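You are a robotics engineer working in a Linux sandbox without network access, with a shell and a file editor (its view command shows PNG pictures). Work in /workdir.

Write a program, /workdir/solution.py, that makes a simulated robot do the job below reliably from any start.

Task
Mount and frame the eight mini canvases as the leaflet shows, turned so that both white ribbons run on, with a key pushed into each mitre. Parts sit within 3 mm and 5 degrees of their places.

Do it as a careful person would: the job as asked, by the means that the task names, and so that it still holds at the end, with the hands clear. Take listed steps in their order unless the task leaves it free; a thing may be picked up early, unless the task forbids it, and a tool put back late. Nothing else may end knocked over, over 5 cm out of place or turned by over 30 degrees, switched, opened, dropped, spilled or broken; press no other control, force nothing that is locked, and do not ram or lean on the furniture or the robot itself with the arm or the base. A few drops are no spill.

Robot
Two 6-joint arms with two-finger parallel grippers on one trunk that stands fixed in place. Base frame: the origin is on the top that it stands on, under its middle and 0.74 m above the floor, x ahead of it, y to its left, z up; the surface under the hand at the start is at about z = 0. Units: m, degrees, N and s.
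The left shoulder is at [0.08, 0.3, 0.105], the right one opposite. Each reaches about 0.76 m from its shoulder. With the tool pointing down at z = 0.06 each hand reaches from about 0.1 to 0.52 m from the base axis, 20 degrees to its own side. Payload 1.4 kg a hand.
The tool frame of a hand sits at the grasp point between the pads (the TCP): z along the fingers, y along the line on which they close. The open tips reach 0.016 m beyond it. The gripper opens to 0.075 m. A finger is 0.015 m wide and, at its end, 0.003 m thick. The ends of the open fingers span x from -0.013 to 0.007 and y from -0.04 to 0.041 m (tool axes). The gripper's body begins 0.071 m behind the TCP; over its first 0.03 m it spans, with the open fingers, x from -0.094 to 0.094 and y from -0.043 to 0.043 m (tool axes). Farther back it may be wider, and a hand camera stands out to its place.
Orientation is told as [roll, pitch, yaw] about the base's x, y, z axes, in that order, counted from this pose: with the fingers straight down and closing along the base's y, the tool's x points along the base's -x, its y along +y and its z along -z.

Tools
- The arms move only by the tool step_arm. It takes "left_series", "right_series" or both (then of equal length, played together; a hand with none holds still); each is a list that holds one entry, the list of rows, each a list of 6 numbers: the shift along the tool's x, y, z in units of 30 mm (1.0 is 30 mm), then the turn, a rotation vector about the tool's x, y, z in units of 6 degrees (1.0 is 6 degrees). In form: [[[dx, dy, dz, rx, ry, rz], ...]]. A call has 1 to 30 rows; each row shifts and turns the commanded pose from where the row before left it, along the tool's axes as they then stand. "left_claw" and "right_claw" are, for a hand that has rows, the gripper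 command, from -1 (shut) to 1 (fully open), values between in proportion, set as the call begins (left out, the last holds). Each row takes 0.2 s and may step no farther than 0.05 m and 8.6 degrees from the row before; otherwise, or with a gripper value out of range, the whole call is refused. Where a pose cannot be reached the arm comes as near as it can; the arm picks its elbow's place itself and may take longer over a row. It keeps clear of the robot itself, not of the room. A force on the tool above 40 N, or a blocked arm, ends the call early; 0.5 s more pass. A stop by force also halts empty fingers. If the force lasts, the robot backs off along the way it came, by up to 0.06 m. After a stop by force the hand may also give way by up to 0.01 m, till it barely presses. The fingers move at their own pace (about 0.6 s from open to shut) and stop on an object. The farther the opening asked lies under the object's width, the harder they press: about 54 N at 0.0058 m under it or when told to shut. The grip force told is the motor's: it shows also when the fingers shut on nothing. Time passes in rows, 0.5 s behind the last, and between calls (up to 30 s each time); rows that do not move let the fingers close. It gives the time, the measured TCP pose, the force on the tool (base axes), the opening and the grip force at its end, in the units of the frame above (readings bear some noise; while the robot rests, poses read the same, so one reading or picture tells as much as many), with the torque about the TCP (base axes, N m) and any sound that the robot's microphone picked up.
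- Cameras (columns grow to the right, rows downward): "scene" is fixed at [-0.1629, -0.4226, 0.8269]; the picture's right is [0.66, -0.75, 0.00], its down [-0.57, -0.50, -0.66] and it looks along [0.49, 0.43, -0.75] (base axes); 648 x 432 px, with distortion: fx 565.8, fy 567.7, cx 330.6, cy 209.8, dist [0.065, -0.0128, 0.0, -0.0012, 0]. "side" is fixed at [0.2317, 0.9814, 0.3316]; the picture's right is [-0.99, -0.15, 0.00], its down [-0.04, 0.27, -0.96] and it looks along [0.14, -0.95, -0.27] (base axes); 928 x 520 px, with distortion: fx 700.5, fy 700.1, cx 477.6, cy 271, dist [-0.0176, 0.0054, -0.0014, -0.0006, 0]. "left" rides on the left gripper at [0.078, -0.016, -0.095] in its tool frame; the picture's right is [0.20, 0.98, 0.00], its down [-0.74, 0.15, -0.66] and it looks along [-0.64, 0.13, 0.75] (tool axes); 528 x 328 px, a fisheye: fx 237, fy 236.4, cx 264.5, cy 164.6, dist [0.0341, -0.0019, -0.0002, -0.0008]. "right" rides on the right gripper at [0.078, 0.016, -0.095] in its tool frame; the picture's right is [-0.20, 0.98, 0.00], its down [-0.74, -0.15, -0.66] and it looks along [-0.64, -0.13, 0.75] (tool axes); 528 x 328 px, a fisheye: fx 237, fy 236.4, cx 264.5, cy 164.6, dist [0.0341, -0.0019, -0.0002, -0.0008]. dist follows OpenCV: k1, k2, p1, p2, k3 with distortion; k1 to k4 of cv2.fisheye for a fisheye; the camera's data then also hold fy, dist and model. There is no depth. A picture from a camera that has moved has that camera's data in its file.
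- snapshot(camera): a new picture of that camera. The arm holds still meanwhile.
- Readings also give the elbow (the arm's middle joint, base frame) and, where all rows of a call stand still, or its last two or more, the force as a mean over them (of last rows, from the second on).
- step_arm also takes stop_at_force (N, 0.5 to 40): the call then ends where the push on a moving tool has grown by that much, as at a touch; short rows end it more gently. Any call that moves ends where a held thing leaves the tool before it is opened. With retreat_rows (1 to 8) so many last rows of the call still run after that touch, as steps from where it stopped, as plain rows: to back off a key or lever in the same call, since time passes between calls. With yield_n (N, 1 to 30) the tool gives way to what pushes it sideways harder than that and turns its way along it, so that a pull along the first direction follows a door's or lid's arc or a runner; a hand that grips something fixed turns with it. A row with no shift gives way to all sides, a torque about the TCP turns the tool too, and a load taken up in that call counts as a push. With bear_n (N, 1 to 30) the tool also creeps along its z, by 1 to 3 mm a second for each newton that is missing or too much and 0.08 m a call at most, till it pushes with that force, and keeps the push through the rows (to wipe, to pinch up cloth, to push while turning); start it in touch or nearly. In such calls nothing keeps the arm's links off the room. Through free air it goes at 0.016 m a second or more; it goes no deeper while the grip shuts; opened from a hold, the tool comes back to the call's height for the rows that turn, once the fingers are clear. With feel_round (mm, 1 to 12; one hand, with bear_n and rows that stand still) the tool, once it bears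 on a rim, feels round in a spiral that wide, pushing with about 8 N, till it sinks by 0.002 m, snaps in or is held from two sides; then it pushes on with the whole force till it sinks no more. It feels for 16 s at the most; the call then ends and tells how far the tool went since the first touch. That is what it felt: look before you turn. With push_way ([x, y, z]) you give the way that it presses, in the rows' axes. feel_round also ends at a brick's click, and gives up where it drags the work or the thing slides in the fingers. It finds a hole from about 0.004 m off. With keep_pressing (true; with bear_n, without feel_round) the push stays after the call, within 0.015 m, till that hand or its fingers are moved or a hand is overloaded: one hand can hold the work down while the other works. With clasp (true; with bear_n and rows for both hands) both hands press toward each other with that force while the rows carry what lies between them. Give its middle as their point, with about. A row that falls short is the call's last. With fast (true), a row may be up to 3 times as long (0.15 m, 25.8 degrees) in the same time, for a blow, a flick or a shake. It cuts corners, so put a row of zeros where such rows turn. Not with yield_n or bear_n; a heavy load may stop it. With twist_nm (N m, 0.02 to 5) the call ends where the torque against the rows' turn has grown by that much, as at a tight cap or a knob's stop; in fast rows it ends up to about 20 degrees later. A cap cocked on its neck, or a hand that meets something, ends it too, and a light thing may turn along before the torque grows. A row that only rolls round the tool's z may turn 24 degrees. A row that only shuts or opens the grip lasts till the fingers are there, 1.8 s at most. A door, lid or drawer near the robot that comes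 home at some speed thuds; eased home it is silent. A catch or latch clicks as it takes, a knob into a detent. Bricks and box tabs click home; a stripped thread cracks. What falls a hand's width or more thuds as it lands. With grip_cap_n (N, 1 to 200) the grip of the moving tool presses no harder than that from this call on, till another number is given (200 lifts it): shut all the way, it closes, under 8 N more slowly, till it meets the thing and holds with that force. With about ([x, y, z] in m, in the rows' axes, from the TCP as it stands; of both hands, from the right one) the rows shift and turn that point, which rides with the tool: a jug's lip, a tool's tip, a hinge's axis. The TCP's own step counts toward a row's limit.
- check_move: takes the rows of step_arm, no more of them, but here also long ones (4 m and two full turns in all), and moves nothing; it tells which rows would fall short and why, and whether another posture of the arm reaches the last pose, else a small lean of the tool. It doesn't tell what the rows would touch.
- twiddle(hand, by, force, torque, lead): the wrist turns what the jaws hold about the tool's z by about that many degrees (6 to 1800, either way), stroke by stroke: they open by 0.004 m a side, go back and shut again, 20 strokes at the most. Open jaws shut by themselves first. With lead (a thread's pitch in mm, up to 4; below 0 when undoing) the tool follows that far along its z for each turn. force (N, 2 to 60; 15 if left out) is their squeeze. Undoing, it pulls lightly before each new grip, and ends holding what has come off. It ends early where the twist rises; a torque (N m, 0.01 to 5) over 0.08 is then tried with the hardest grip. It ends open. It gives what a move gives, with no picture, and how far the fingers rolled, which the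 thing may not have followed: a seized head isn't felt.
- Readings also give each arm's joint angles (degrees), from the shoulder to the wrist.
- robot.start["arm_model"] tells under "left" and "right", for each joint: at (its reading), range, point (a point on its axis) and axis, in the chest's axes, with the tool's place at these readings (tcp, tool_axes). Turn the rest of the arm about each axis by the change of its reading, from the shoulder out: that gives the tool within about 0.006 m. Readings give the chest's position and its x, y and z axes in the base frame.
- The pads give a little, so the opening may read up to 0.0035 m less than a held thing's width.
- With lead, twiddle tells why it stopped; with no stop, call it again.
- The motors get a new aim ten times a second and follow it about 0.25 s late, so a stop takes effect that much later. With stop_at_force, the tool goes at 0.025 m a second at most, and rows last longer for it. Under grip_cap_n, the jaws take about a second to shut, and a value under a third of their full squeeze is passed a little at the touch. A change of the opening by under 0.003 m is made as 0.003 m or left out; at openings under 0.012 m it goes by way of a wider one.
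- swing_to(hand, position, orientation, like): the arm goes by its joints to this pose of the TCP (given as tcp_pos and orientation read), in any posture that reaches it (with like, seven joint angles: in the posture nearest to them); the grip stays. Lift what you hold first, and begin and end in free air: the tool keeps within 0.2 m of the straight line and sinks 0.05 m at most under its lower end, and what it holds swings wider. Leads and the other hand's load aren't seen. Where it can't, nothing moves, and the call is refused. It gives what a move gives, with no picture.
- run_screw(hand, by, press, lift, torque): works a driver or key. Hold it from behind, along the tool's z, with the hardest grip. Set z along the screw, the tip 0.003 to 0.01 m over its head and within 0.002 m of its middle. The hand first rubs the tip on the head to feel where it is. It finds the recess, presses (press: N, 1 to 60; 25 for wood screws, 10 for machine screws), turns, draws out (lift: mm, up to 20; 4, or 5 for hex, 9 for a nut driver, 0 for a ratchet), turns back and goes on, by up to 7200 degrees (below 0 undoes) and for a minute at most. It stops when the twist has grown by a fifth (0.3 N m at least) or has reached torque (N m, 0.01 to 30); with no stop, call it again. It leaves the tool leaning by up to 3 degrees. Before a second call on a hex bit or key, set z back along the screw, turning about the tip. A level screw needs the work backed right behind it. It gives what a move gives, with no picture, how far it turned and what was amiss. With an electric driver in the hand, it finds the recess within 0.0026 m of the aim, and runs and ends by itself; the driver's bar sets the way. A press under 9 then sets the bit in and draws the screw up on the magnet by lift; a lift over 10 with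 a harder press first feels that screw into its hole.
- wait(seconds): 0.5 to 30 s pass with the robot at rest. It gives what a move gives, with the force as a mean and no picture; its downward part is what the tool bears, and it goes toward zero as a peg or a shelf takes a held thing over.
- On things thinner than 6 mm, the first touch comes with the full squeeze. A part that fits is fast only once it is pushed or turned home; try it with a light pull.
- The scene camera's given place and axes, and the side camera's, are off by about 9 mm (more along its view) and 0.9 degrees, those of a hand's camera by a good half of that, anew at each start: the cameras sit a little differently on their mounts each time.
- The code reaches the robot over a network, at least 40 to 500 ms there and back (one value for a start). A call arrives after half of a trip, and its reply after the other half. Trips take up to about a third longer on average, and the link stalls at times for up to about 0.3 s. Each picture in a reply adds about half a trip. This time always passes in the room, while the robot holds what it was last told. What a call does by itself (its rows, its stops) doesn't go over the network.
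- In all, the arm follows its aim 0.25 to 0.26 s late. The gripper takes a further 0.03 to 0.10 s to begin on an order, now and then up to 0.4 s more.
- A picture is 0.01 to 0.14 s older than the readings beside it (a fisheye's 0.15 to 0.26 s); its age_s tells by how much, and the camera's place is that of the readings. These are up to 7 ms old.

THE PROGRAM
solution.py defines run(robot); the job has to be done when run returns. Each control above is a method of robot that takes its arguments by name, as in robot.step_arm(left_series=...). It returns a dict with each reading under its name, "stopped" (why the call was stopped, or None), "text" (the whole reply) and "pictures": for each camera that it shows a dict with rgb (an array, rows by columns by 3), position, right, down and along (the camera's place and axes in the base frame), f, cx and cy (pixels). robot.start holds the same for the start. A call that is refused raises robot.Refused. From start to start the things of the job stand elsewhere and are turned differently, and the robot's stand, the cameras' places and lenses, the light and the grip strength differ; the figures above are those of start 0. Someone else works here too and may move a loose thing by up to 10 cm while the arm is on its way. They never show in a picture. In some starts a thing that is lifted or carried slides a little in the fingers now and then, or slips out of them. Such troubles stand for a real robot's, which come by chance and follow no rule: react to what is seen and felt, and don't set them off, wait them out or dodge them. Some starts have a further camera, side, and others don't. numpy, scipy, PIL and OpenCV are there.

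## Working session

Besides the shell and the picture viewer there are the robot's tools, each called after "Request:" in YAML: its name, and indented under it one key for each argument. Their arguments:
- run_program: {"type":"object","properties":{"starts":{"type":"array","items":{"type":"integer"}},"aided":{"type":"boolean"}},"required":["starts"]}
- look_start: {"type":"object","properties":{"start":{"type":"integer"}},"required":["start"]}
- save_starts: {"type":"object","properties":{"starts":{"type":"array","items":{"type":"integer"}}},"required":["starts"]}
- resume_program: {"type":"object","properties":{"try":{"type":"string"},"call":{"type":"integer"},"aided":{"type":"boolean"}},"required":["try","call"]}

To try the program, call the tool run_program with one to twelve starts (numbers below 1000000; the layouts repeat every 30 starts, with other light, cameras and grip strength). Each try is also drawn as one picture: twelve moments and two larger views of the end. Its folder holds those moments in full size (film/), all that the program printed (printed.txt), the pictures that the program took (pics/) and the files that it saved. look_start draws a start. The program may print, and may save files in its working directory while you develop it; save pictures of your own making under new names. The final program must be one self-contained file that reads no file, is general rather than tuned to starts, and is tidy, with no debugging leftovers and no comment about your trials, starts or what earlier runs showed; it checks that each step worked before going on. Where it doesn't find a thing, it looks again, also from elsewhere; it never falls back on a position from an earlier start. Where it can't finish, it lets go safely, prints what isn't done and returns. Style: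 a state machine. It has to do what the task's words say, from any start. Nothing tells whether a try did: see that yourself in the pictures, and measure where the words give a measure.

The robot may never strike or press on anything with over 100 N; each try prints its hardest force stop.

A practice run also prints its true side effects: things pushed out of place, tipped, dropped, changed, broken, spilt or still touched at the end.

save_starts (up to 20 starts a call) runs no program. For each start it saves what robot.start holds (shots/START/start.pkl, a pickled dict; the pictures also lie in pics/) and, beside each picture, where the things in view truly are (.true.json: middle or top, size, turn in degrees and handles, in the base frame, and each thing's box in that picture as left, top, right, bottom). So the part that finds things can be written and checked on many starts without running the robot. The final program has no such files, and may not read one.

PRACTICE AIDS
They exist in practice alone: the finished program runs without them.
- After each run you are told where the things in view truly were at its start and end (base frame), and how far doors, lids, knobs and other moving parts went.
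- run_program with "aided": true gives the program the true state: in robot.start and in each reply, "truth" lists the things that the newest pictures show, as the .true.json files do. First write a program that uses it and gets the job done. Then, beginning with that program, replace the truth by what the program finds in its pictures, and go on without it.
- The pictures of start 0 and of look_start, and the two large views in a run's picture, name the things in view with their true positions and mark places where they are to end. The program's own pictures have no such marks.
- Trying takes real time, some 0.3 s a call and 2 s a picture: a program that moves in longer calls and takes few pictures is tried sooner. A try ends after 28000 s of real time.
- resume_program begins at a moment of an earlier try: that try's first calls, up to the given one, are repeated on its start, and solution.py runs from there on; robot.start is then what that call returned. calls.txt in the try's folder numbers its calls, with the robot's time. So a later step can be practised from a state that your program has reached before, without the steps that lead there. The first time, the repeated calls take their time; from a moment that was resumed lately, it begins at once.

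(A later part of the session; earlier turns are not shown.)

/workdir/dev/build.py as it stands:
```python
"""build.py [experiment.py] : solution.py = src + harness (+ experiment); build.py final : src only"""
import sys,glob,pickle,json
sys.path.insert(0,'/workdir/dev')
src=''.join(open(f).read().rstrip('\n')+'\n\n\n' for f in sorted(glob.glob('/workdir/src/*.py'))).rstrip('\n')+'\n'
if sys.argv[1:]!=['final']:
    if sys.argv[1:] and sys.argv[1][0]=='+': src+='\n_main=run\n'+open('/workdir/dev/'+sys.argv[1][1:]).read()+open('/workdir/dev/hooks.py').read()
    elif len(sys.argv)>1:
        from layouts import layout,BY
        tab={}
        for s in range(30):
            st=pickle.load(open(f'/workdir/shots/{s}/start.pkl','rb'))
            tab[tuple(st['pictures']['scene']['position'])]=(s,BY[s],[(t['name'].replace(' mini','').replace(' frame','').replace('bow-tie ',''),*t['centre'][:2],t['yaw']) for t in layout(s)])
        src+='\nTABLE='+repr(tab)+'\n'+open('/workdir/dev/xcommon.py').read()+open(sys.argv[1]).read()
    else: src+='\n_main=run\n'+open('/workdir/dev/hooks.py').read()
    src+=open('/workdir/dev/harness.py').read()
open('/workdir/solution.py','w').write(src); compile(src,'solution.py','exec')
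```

View /workdir/v/a.png

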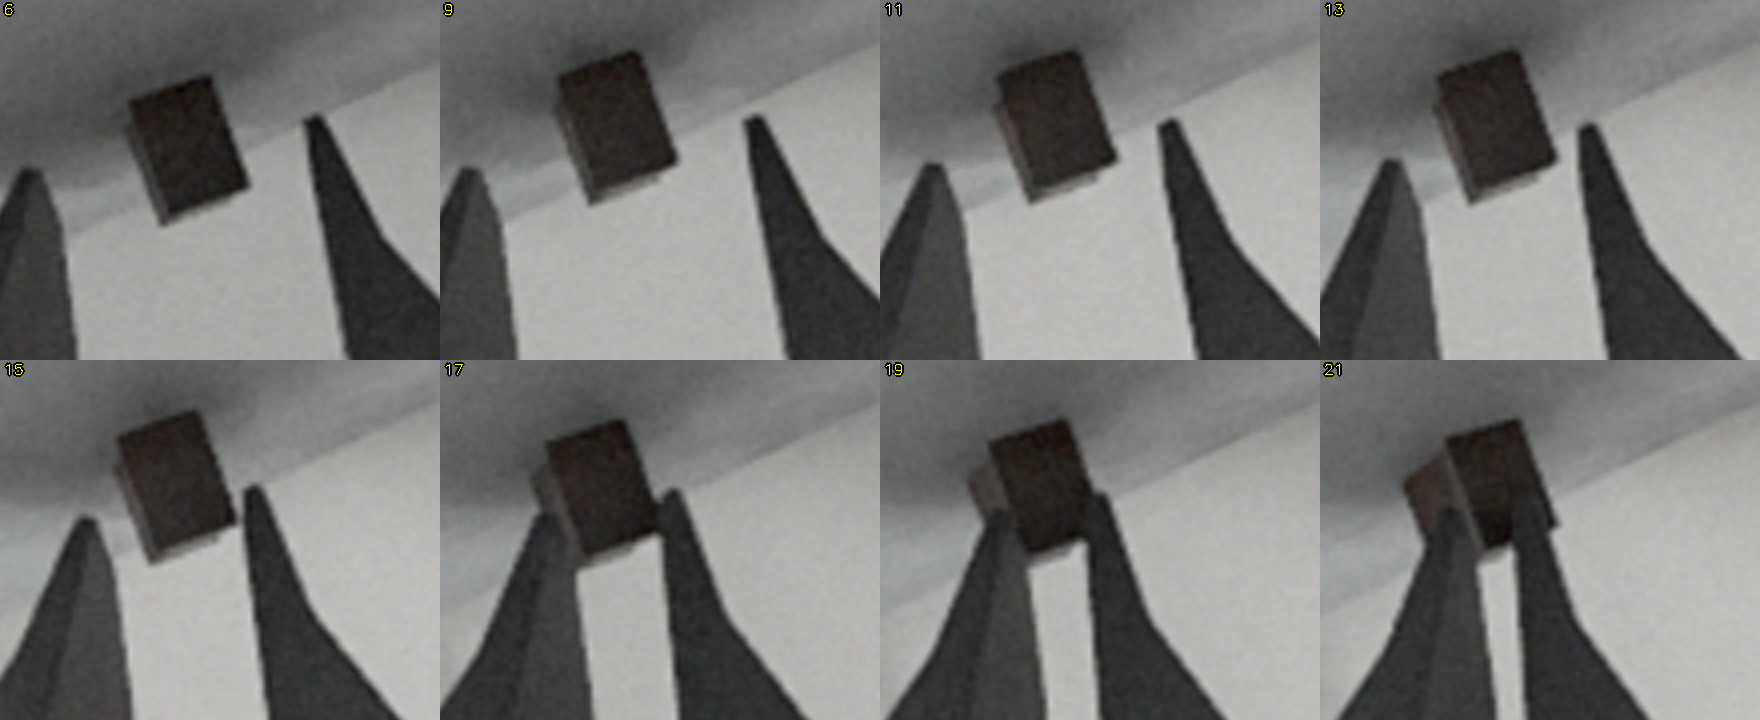

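```bash
cd /workdir; ls; diff -r src /tmp/src_035; wc -l src/*
```

```text
dev
pics
runs
shots
solution.py
src
start0
truth_tab.py
v
diff -r src/h_planner.py /tmp/src_035/h_planner.py
222,223d221
<         if kind == "key" and abs(wrap(yaw, 180)) < 35 and pitch > 40:
<             x += 0.009  # slanted pads would miss a key's corners if they took it by its waist
235c233
<     for spot, yaw, pitch in itertools.product(spots, range(0, 360, 30), (0, 15, -15, 30, -30, 45, 52)):
---
>     for spot, yaw, pitch in itertools.product(spots, range(0, 360, 30), (0, 15, -15, 30, -30, 45)):
   117 src/a_geometry.py
    76 src/b_kinematics.py
   375 src/c_vision.py
   166 src/d_shapes.py
   206 src/e_arm.py
    82 src/f_belief.py
   188 src/g_scene.py
   366 src/h_planner.py
   116 src/i_hands.py
   213 src/j_views.py
   271 src/k_finder.py
   532 src/l_job.py
  2708 total
```

```bash
cd /workdir; cp /tmp/src_035/* src/; export OMP_NUM_THREADS=1 OPENBLAS_NUM_THREADS=1; python dev/build.py final; python dev/unused.py; awk 'length>120' solution.py; wc solution.py; sed -n 1,420p solution.py
```

```text
unused ['_']
undefined set()
  2714  16765 137006 solution.py
"""Mounts eight mini canvases on their board, frames them with four bars and pushes a key into each mitre.

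The joints are soft and their readings are off, so everything is measured with the hand cameras: solid models are
fitted to the edges in each picture, and one Kalman filter follows the parts, the board and the arms' calibration.
The job itself is the state machine `Job`, at the end of this file.
"""

import collections
import contextlib
import functools
import itertools

import cv2
import numpy as np
from scipy.linalg import block_diag
from scipy.spatial import ConvexHull
from scipy.spatial.transform import Rotation

MM = 1e-3
DEG = np.pi / 180


# --------------------------------------------------------------------------------------
# Rigid motions (4 x 4 matrices)
# --------------------------------------------------------------------------------------

def pose(position=(0, 0, 0), rotation=None):
    T = np.eye(4)
    T[:3, 3] = position
    if rotation is not None:
        T[:3, :3] = rotation
    return T


def turn(axis, angle):
    """A turn about the x (0), y (1) or z (2) axis; an array of angles gives an array of turns."""
    T = np.zeros(np.shape(angle) + (4, 4))
    i, j = (axis + 1) % 3, (axis + 2) % 3
    T[..., axis, axis] = T[..., 3, 3] = 1
    T[..., i, i] = T[..., j, j] = np.cos(angle)
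    T[..., j, i] = np.sin(angle)
    T[..., i, j] = -T[..., j, i]
    return T


def shift(x=0.0, y=0.0, z=0.0):
    return pose((x, y, z))


def flat(x, y, yaw, z=0.0):
    """A level pose."""
    return shift(x, y, z) @ turn(2, yaw)


def inv(T):
    return pose(-T[:3, :3].T @ T[:3, 3], T[:3, :3].T)


def apply(T, points):
    """Moves points by a pose, or by each of an array of poses."""
    return np.asarray(points) @ T[..., :3, :3].swapaxes(-1, -2) + (T[:, None, :3, 3] if T.ndim > 2 else T[:3, 3])


def from_vector(v):
    """A pose from a shift and a rotation vector."""
    return pose(v[:3], cv2.Rodrigues(np.array(v[3:6], float))[0])


def from_vectors(shifts, turns):
    """Poses from arrays of shifts and of rotation vectors."""
    T = np.tile(np.eye(4), (len(shifts), 1, 1))
    T[:, :3, 3], T[:, :3, :3] = shifts, Rotation.from_rotvec(turns).as_matrix()
    return T


def to_vector(T):
    return np.r_[T[:3, 3], Rotation.from_matrix(T[:3, :3]).as_rotvec()]


def yaw_of(T):
    return np.arctan2(T[1, 0] - T[0, 1], T[0, 0] + T[1, 1])


def tilt_of(T):
    return np.arccos(np.clip(T[2, 2], -1, 1))


def wrap(angle, period=2 * np.pi):
    return (angle + period / 2) % period - period / 2


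def unit(v):
    return v / (np.linalg.norm(v, axis=-1, keepdims=True) + 1e-12)


def cross_matrix(v):
    return np.array([[0, -v[2], v[1]], [v[2], 0, -v[0]], [-v[1], v[0], 0]])


def carry_over(T):
    """Takes a small motion, told in the frame T, to the frame that T is given in."""
    A = np.zeros((6, 6))
    A[:3, :3] = A[3:, 3:] = T[:3, :3]
    A[:3, 3:] = cross_matrix(T[:3, 3]) @ T[:3, :3]
    return A


def spread(shifts_mm, turns_deg):
    """The covariance of a small motion with these standard deviations."""
    return np.diag(np.r_[np.broadcast_to(shifts_mm, 3) * MM, np.broadcast_to(turns_deg, 3) * DEG] ** 2)


def orthonormal(M):
    U, _, Vt = np.linalg.svd(M)
    return U @ Vt


# --------------------------------------------------------------------------------------
# The arms' kinematics. `side` is +1 for the left arm and -1 for the right one
# --------------------------------------------------------------------------------------

DOWN = turn(1, np.pi)  # the tool's axes at roll = pitch = yaw = 0
UPPER_ARM, FOREARM, FOREARM_DROP, WRIST = 0.264, 0.245, 0.06, 0.074
WRIST_TO_TOOL = np.array([0.044, 0.0, 0.1663])
JOINT_AXES = (2, 1, 1, 1, 0, 2)
JOINT_STEPS = ((0, 0, 0), (0.02, 0, 0), (0, 0, UPPER_ARM), (-FOREARM_DROP, 0, FOREARM), (0, 0, WRIST), (0, 0, 0))
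JOINT_LOW = np.array([-148, -88, 2, -88, 2, -118]) * DEG
JOINT_HIGH = np.array([173, 118, 175, 88, 178, 118]) * DEG


def shoulder(side):
    return np.array([0.06, 0.3 * side, 0.105])


def joint_signs(side):
    return np.array([-side, 1, 1, 1, -side, -side])


def links(q, side):
    """The frames of the six joints and of the tool, for joint angles of shape (..., 6)."""
    angles = (q - (0, 0, 0, 0, np.pi / 2, 0)) * joint_signs(side)
    T, frames = pose(shoulder(side)), []
    for j in range(6):
        T = T @ pose(JOINT_STEPS[j]) @ turn(JOINT_AXES[j], angles[..., j])
        frames.append(T)
    return frames + [T @ pose(WRIST_TO_TOOL)]


def forward(q, side):
    return links(q, side)[-1]


def backward(T, side):
    """Joint angles for tool poses of shape (..., 4, 4); NaN where the arm is too short."""
    R = T[..., :3, :3]
    wrist = T[..., :3, 3] - R @ WRIST_TO_TOOL - shoulder(side)
    heading = np.arctan2(wrist[..., 1], wrist[..., 0])
    M = turn(2, -heading)[..., :3, :3] @ R
    lean = -np.arcsin(np.clip(M[..., 1, 2], -1, 1))
    pitch = np.arctan2(M[..., 0, 2], M[..., 2, 2]) % (2 * np.pi)
    rest = (turn(0, -lean) @ turn(1, -pitch))[..., :3, :3] @ M
    roll = np.arctan2(rest[..., 1, 0], rest[..., 0, 0])
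    out = np.hypot(wrist[..., 0], wrist[..., 1]) - JOINT_STEPS[1][0] - WRIST * np.sin(pitch)
    up = wrist[..., 2] - WRIST * np.cos(pitch)
    lower = np.hypot(FOREARM, FOREARM_DROP)
    cosine = (out ** 2 + up ** 2 - UPPER_ARM ** 2 - lower ** 2) / (2 * UPPER_ARM * lower)
    bend = np.arccos(np.where(abs(cosine) < 1, cosine, np.nan))
    lift = np.arctan2(out, up) - np.arctan2(lower * np.sin(bend), UPPER_ARM + lower * np.cos(bend))
    elbow = bend + np.arctan2(FOREARM_DROP, FOREARM)
    return np.stack([-side * heading, lift, elbow, pitch - lift - elbow, np.pi / 2 - side * lean, -side * roll], -1)


def jacobian(q, side, point=None):
    """How a point of the hand (the TCP if none is given) shifts and turns with each joint."""
    frames = links(q, side)
    point = frames[-1][:3, 3] if point is None else point
    axes = np.array([f[:3, a] for f, a in zip(frames, JOINT_AXES)]) * joint_signs(side)[:, None]
    return np.hstack([np.cross(axes, point - np.array([f[:3, 3] for f in frames[:6]])), axes]).T


def weight_torques(q, side):
    """Roughly what the arm's own weight puts on each joint (N m)."""
    frames = links(q, side)
    masses = ((1, (0, 0, 0.13), 1.2), (2, (-0.05, 0, 0.12), 1.0), (4, (0, 0, 0), 0.85), (6, (-0.035, 0, -0.09), 0.8))
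    torques = np.zeros(np.shape(q))
    for link, centre, mass in masses:
        centre = frames[link][..., :3, :3] @ np.array(centre) + frames[link][..., :3, 3]
        for j in range(1, min(link, 5) + 1):
            lever, axis = centre - frames[j][..., :3, 3], frames[j][..., :3, JOINT_AXES[j]]
            torques[..., j] += 9.81 * mass * (lever[..., 0] * axis[..., 1] - lever[..., 1] * axis[..., 0])
    return torques * joint_signs(side)


# --------------------------------------------------------------------------------------
# Pictures, and fitting solid models to their edges
# --------------------------------------------------------------------------------------

MATERIALS = {  # rough colours of upward and of upright faces
    "table": ((125, 130, 130), (125, 130, 130)),
    "finger": ((42, 42, 40), (42, 42, 40)),
    "board": ((58, 58, 56), (25, 25, 25)),
    "pale": ((222, 195, 140), (145, 118, 75)),
    "dowel": ((95, 70, 55), (45, 30, 22)),
    "bar": ((185, 140, 80), (105, 75, 38)),
    "hole": ((70, 48, 22), (70, 48, 22)),
    "shade": ((35, 25, 14), (35, 25, 14)),
    "key": ((85, 65, 55), (40, 31, 27)),
    "purple": ((105, 55, 160), (62, 30, 98)),
    "blue": ((40, 90, 195), (20, 48, 115)),
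    "teal": ((30, 135, 145), (14, 78, 85)),
    "green": ((65, 155, 60), (36, 90, 32)),
    "pink": ((215, 110, 165), (135, 65, 100)),
    "red": ((185, 42, 42), (110, 22, 24)),
    "orange": ((225, 120, 45), (135, 68, 22)),
    "yellow": ((215, 195, 28), (130, 115, 14)),
}
GLARE = 0.8  # how far blur carries the bright side over an edge (pixels at full contrast)
CHROMA = 1.0  # the extra weight of hue over brightness when edges are compared


class Picture:
    """One picture with its lens. `pose` is where the camera is taken to be."""

    def __init__(self, data):
        self.rgb = np.asarray(data["rgb"], np.float32)
        axes = np.array([data["right"], data["down"], data["along"]], float).T
        self.pose = pose(data["position"], orthonormal(axes))
        self.focal = np.array([data["f"], data.get("fy", data["f"])], float)
        self.centre = np.array([data["cx"], data["cy"]], float)
        self.dist = np.array(data.get("dist", np.zeros(5)), float)
        self.fisheye = data.get("model") == "fisheye"
        self.size = np.array(self.rgb.shape[1::-1])
        self.slopes = {}

    def project(self, points):
        """Pixels of points in the camera's axes."""
        x, y, z, k = points[..., 0], points[..., 1], points[..., 2], self.dist
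        if self.fisheye:
            r = np.hypot(x, y) + 1e-12
            t = np.arctan2(r, z)
            s = np.minimum(t * t, 2.5)
            m = t * (1 + s * (k[0] + s * (k[1] + s * (k[2] + s * k[3])))) / r
            return np.stack([x * m, y * m], -1) * self.focal + self.centre
        z = np.maximum(z, 1e-6)
        x, y = np.clip(x / z, -1.8, 1.8), np.clip(y / z, -1.8, 1.8)
        s = x * x + y * y
        m = 1 + np.minimum(s, 2) * (k[0] + np.minimum(s, 2) * (k[1] + s * k[4]))
        u = x * m + 2 * k[2] * x * y + k[3] * (s + 2 * x * x)
        v = y * m + 2 * k[3] * x * y + k[2] * (s + 2 * y * y)
        return np.stack([u, v], -1) * self.focal + self.centre

    def rays(self, pixels):
        """Unit rays, in the camera's axes, through pixels."""
        n, k = (np.asarray(pixels, float) - self.centre) / self.focal, self.dist
        if self.fisheye:
            t = r = np.linalg.norm(n, axis=-1, keepdims=True) + 1e-12
            for _ in range(4):
                s = np.minimum(t * t, 2.5)
                t = r / (1 + s * (k[0] + s * (k[1] + s * (k[2] + s * k[3]))))
            return np.concatenate([n * np.sin(t) / r, np.cos(t)], -1)
        rays = np.concatenate([n, np.ones_like(n[..., :1])], -1)
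        for _ in range(6):
            rays[..., :2] -= (self.project(rays) - self.centre) / self.focal - n
        return unit(rays)

    def pixels(self, points):
        """Pixels of points in the base frame."""
        return self.project(apply(inv(self.pose), points))

    def inside(self, pixels, margin=3):
        ok = ((pixels >= margin) & (pixels <= self.size - 1 - margin)).all(-1)
        if self.fisheye:
            ok &= np.linalg.norm(pixels - self.centre, axis=-1) < self.size[0] / 2 - 6 - margin
        return ok

    def sample(self, pixels, image=None):
        """Colours at an array (rows, columns, 2) of pixels."""
        pixels = pixels.astype(np.float32)
        return cv2.remap(self.rgb if image is None else image, pixels[..., 0], pixels[..., 1],
                         cv2.INTER_LINEAR, borderMode=cv2.BORDER_REPLICATE)

    def lookup(self, pixels, image):
        """The image's values at the nearest pixels; those outside it take its border's."""
        columns, rows = (np.clip(pixels[..., i] + 0.5, 0, self.size[i] - 1).astype(int) for i in (0, 1))
        return image[rows, columns]

    def lattice(self, step):
        """The middles of squares of step by step pixels."""
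        return np.stack(np.meshgrid(*(np.arange(0, n, step) + (step - 1) / 2 for n in self.size)), -1)

    def slope(self, blur):
        """The colours' gradients along columns and rows."""
        if blur not in self.slopes:
            soft = cv2.GaussianBlur(self.rgb, (0, 0), blur)
            self.slopes[blur] = [cv2.Sobel(soft, -1, a, 1 - a, ksize=1) * (1.25 * blur) for a in (1, 0)]
        return self.slopes[blur]


class Convex:
    """A convex solid of one material."""

    def __init__(self, corners, material):
        corners = np.array(corners, float)
        self.corners, self.material = corners, material
        planes = np.unique(ConvexHull(corners).equations.round(7), axis=0)
        self.normals, self.offsets = planes[:, :3], planes[:, 3]
        self.middle = (corners.min(0) + corners.max(0)) / 2
        self.radius = np.linalg.norm(corners - self.middle, axis=1).max()
        self.top, self.side = np.array(MATERIALS[material], np.float32)

    def hit(self, origin, rays):
        """Which rays meet the solid, how far away, and the normals there."""
        rate = rays @ self.normals.T
        depth = -(self.normals @ origin + self.offsets) / np.where(rate == 0, 1e-12, rate)
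        entering = np.where(rate < 0, depth, -np.inf)
        enter, leave = entering.max(1), np.where(rate < 0, np.inf, depth).min(1)
        met = (enter < leave) & (enter > 0)
        return met, enter[met], self.normals[entering[met].argmax(1)]


class Shape:
    """Convex solids, and points with directions along the edges that pictures can show.

    `landmarks` are those of the points without which a match would be ambiguous.
    """

    def __init__(self):
        self.solids = []
        self.bounds = np.zeros((0, 4))
        self.points = np.zeros((0, 3))
        self.tangents = np.zeros((0, 3))
        self.landmarks = []

    def solid(self, corners, material):
        solid = Convex(corners, material)
        self.solids.append(solid)
        self.bounds = np.vstack([self.bounds, np.r_[solid.middle, solid.radius]])

    def edge(self, a, b, spacing):
        a, b = np.array(a, float), np.array(b, float)
        n = max(1, int(round(np.linalg.norm(b - a) / spacing)))
        self.points = np.vstack([self.points, a + np.outer((np.arange(n) + 1) / (n + 1), b - a)])
        self.tangents = np.vstack([self.tangents, np.tile(unit(b - a), (n, 1))])

    def ring(self, outline, z, spacing):
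        for a, b in zip(outline, np.roll(outline, -1, 0)):
            self.edge((*a, z), (*b, z), spacing)

    def uprights(self, outline, bottom, top, spacing):
        for corner in outline:
            self.edge((*corner, bottom), (*corner, top), spacing)

    def prism(self, outline, bottom, top, material, spacing=None):
        """An upright convex prism; with a spacing, its edges are looked for."""
        self.solid([(*c, z) for c in outline for z in (bottom, top)], material)
        if spacing:
            self.ring(outline, bottom, spacing)
            self.ring(outline, top, spacing)
            self.uprights(outline, bottom, top, spacing)

    def moved(self, T):
        shape = Shape()
        for solid in self.solids:
            shape.solid(apply(T, solid.corners), solid.material)
        shape.points, shape.tangents = apply(T, self.points), self.tangents @ T[:3, :3].T
        shape.landmarks = self.landmarks
        return shape


@functools.cache
def skin(shape, count, margin=0.0):
    """The corners of a shape's hull, and points spread over it, each with its normal times its area."""
    corners = np.vstack([solid.corners for solid in shape.solids])
    corners = corners[ConvexHull(corners).vertices]
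    corners = corners + margin * np.sign(corners - (corners.min(0) + corners.max(0)) / 2)
    hull = ConvexHull(corners)
    faces = corners[hull.simplices]
    areas = np.linalg.norm(np.cross(faces[:, 1] - faces[:, 0], faces[:, 2] - faces[:, 0]), axis=1) / 2
    chosen = np.searchsorted(np.cumsum(areas), (np.arange(count) + 0.5) / count * areas.sum())
    u, v = (np.outer(np.arange(count), (0.7548777, 0.5698403)) % 1).T
    shares = np.stack([1 - np.sqrt(u), np.sqrt(u) * (1 - v), np.sqrt(u) * v], 1)
    return corners, np.einsum("nk,nkc->nc", shares, faces[chosen]), hull.equations[chosen, :3] * areas.sum() / count


def rectangle(half_x, half_y, x=0.0, y=0.0):
    return np.array([(1, 1), (-1, 1), (-1, -1), (1, -1)]) * (half_x, half_y) + (x, y)


def circle(radius, x=0.0, y=0.0, corners=12):
    a = np.arange(corners) * 2 * np.pi / corners
    return np.stack([x + radius * np.cos(a), y + radius * np.sin(a)], 1)


def look_along(camera, rays, things):
    """Casts rays (camera's axes) at (shape, pose) things. Gives depths and expected colours."""
    depth = np.full(len(rays), np.inf)
    colours = np.tile(np.array(MATERIALS["table"][0], np.float32), (len(rays), 1))
    if not len(rays):
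        return depth, colours
    rays = rays @ camera[:3, :3].T
    axis = unit(rays.mean(0))
    cone = np.arccos(np.clip((rays @ axis).min(), -1, 1))
    for shape, T in things:
        middles = apply(T, shape.bounds[:, :3]) - camera[:3, 3]
        ratio = shape.bounds[:, 3] / np.linalg.norm(middles, axis=1)
        spans, middles = np.where(ratio < 1, np.arcsin(np.minimum(ratio, 1)), np.pi), unit(middles)
        origin = (camera[:3, 3] - T[:3, 3]) @ T[:3, :3]
        for i in np.flatnonzero(np.arccos(np.clip(middles @ axis, -1, 1)) < cone + spans):
            index, solid = np.flatnonzero(rays @ middles[i] > np.cos(spans[i])), shape.solids[i]
            if len(index):
                met, far, normals = solid.hit(origin, rays[index] @ T[:3, :3])
                nearer = far < depth[index[met]]
                index, up = index[met][nearer], np.clip(normals[nearer] @ T[2, :3], 0, 1)[:, None] ** 2
                depth[index] = far[nearer]
                colours[index] = up * solid.top + (1 - up) * solid.side
    return depth, colours


PROFILE = np.arange(-3.25, 3.3, 0.5)
```

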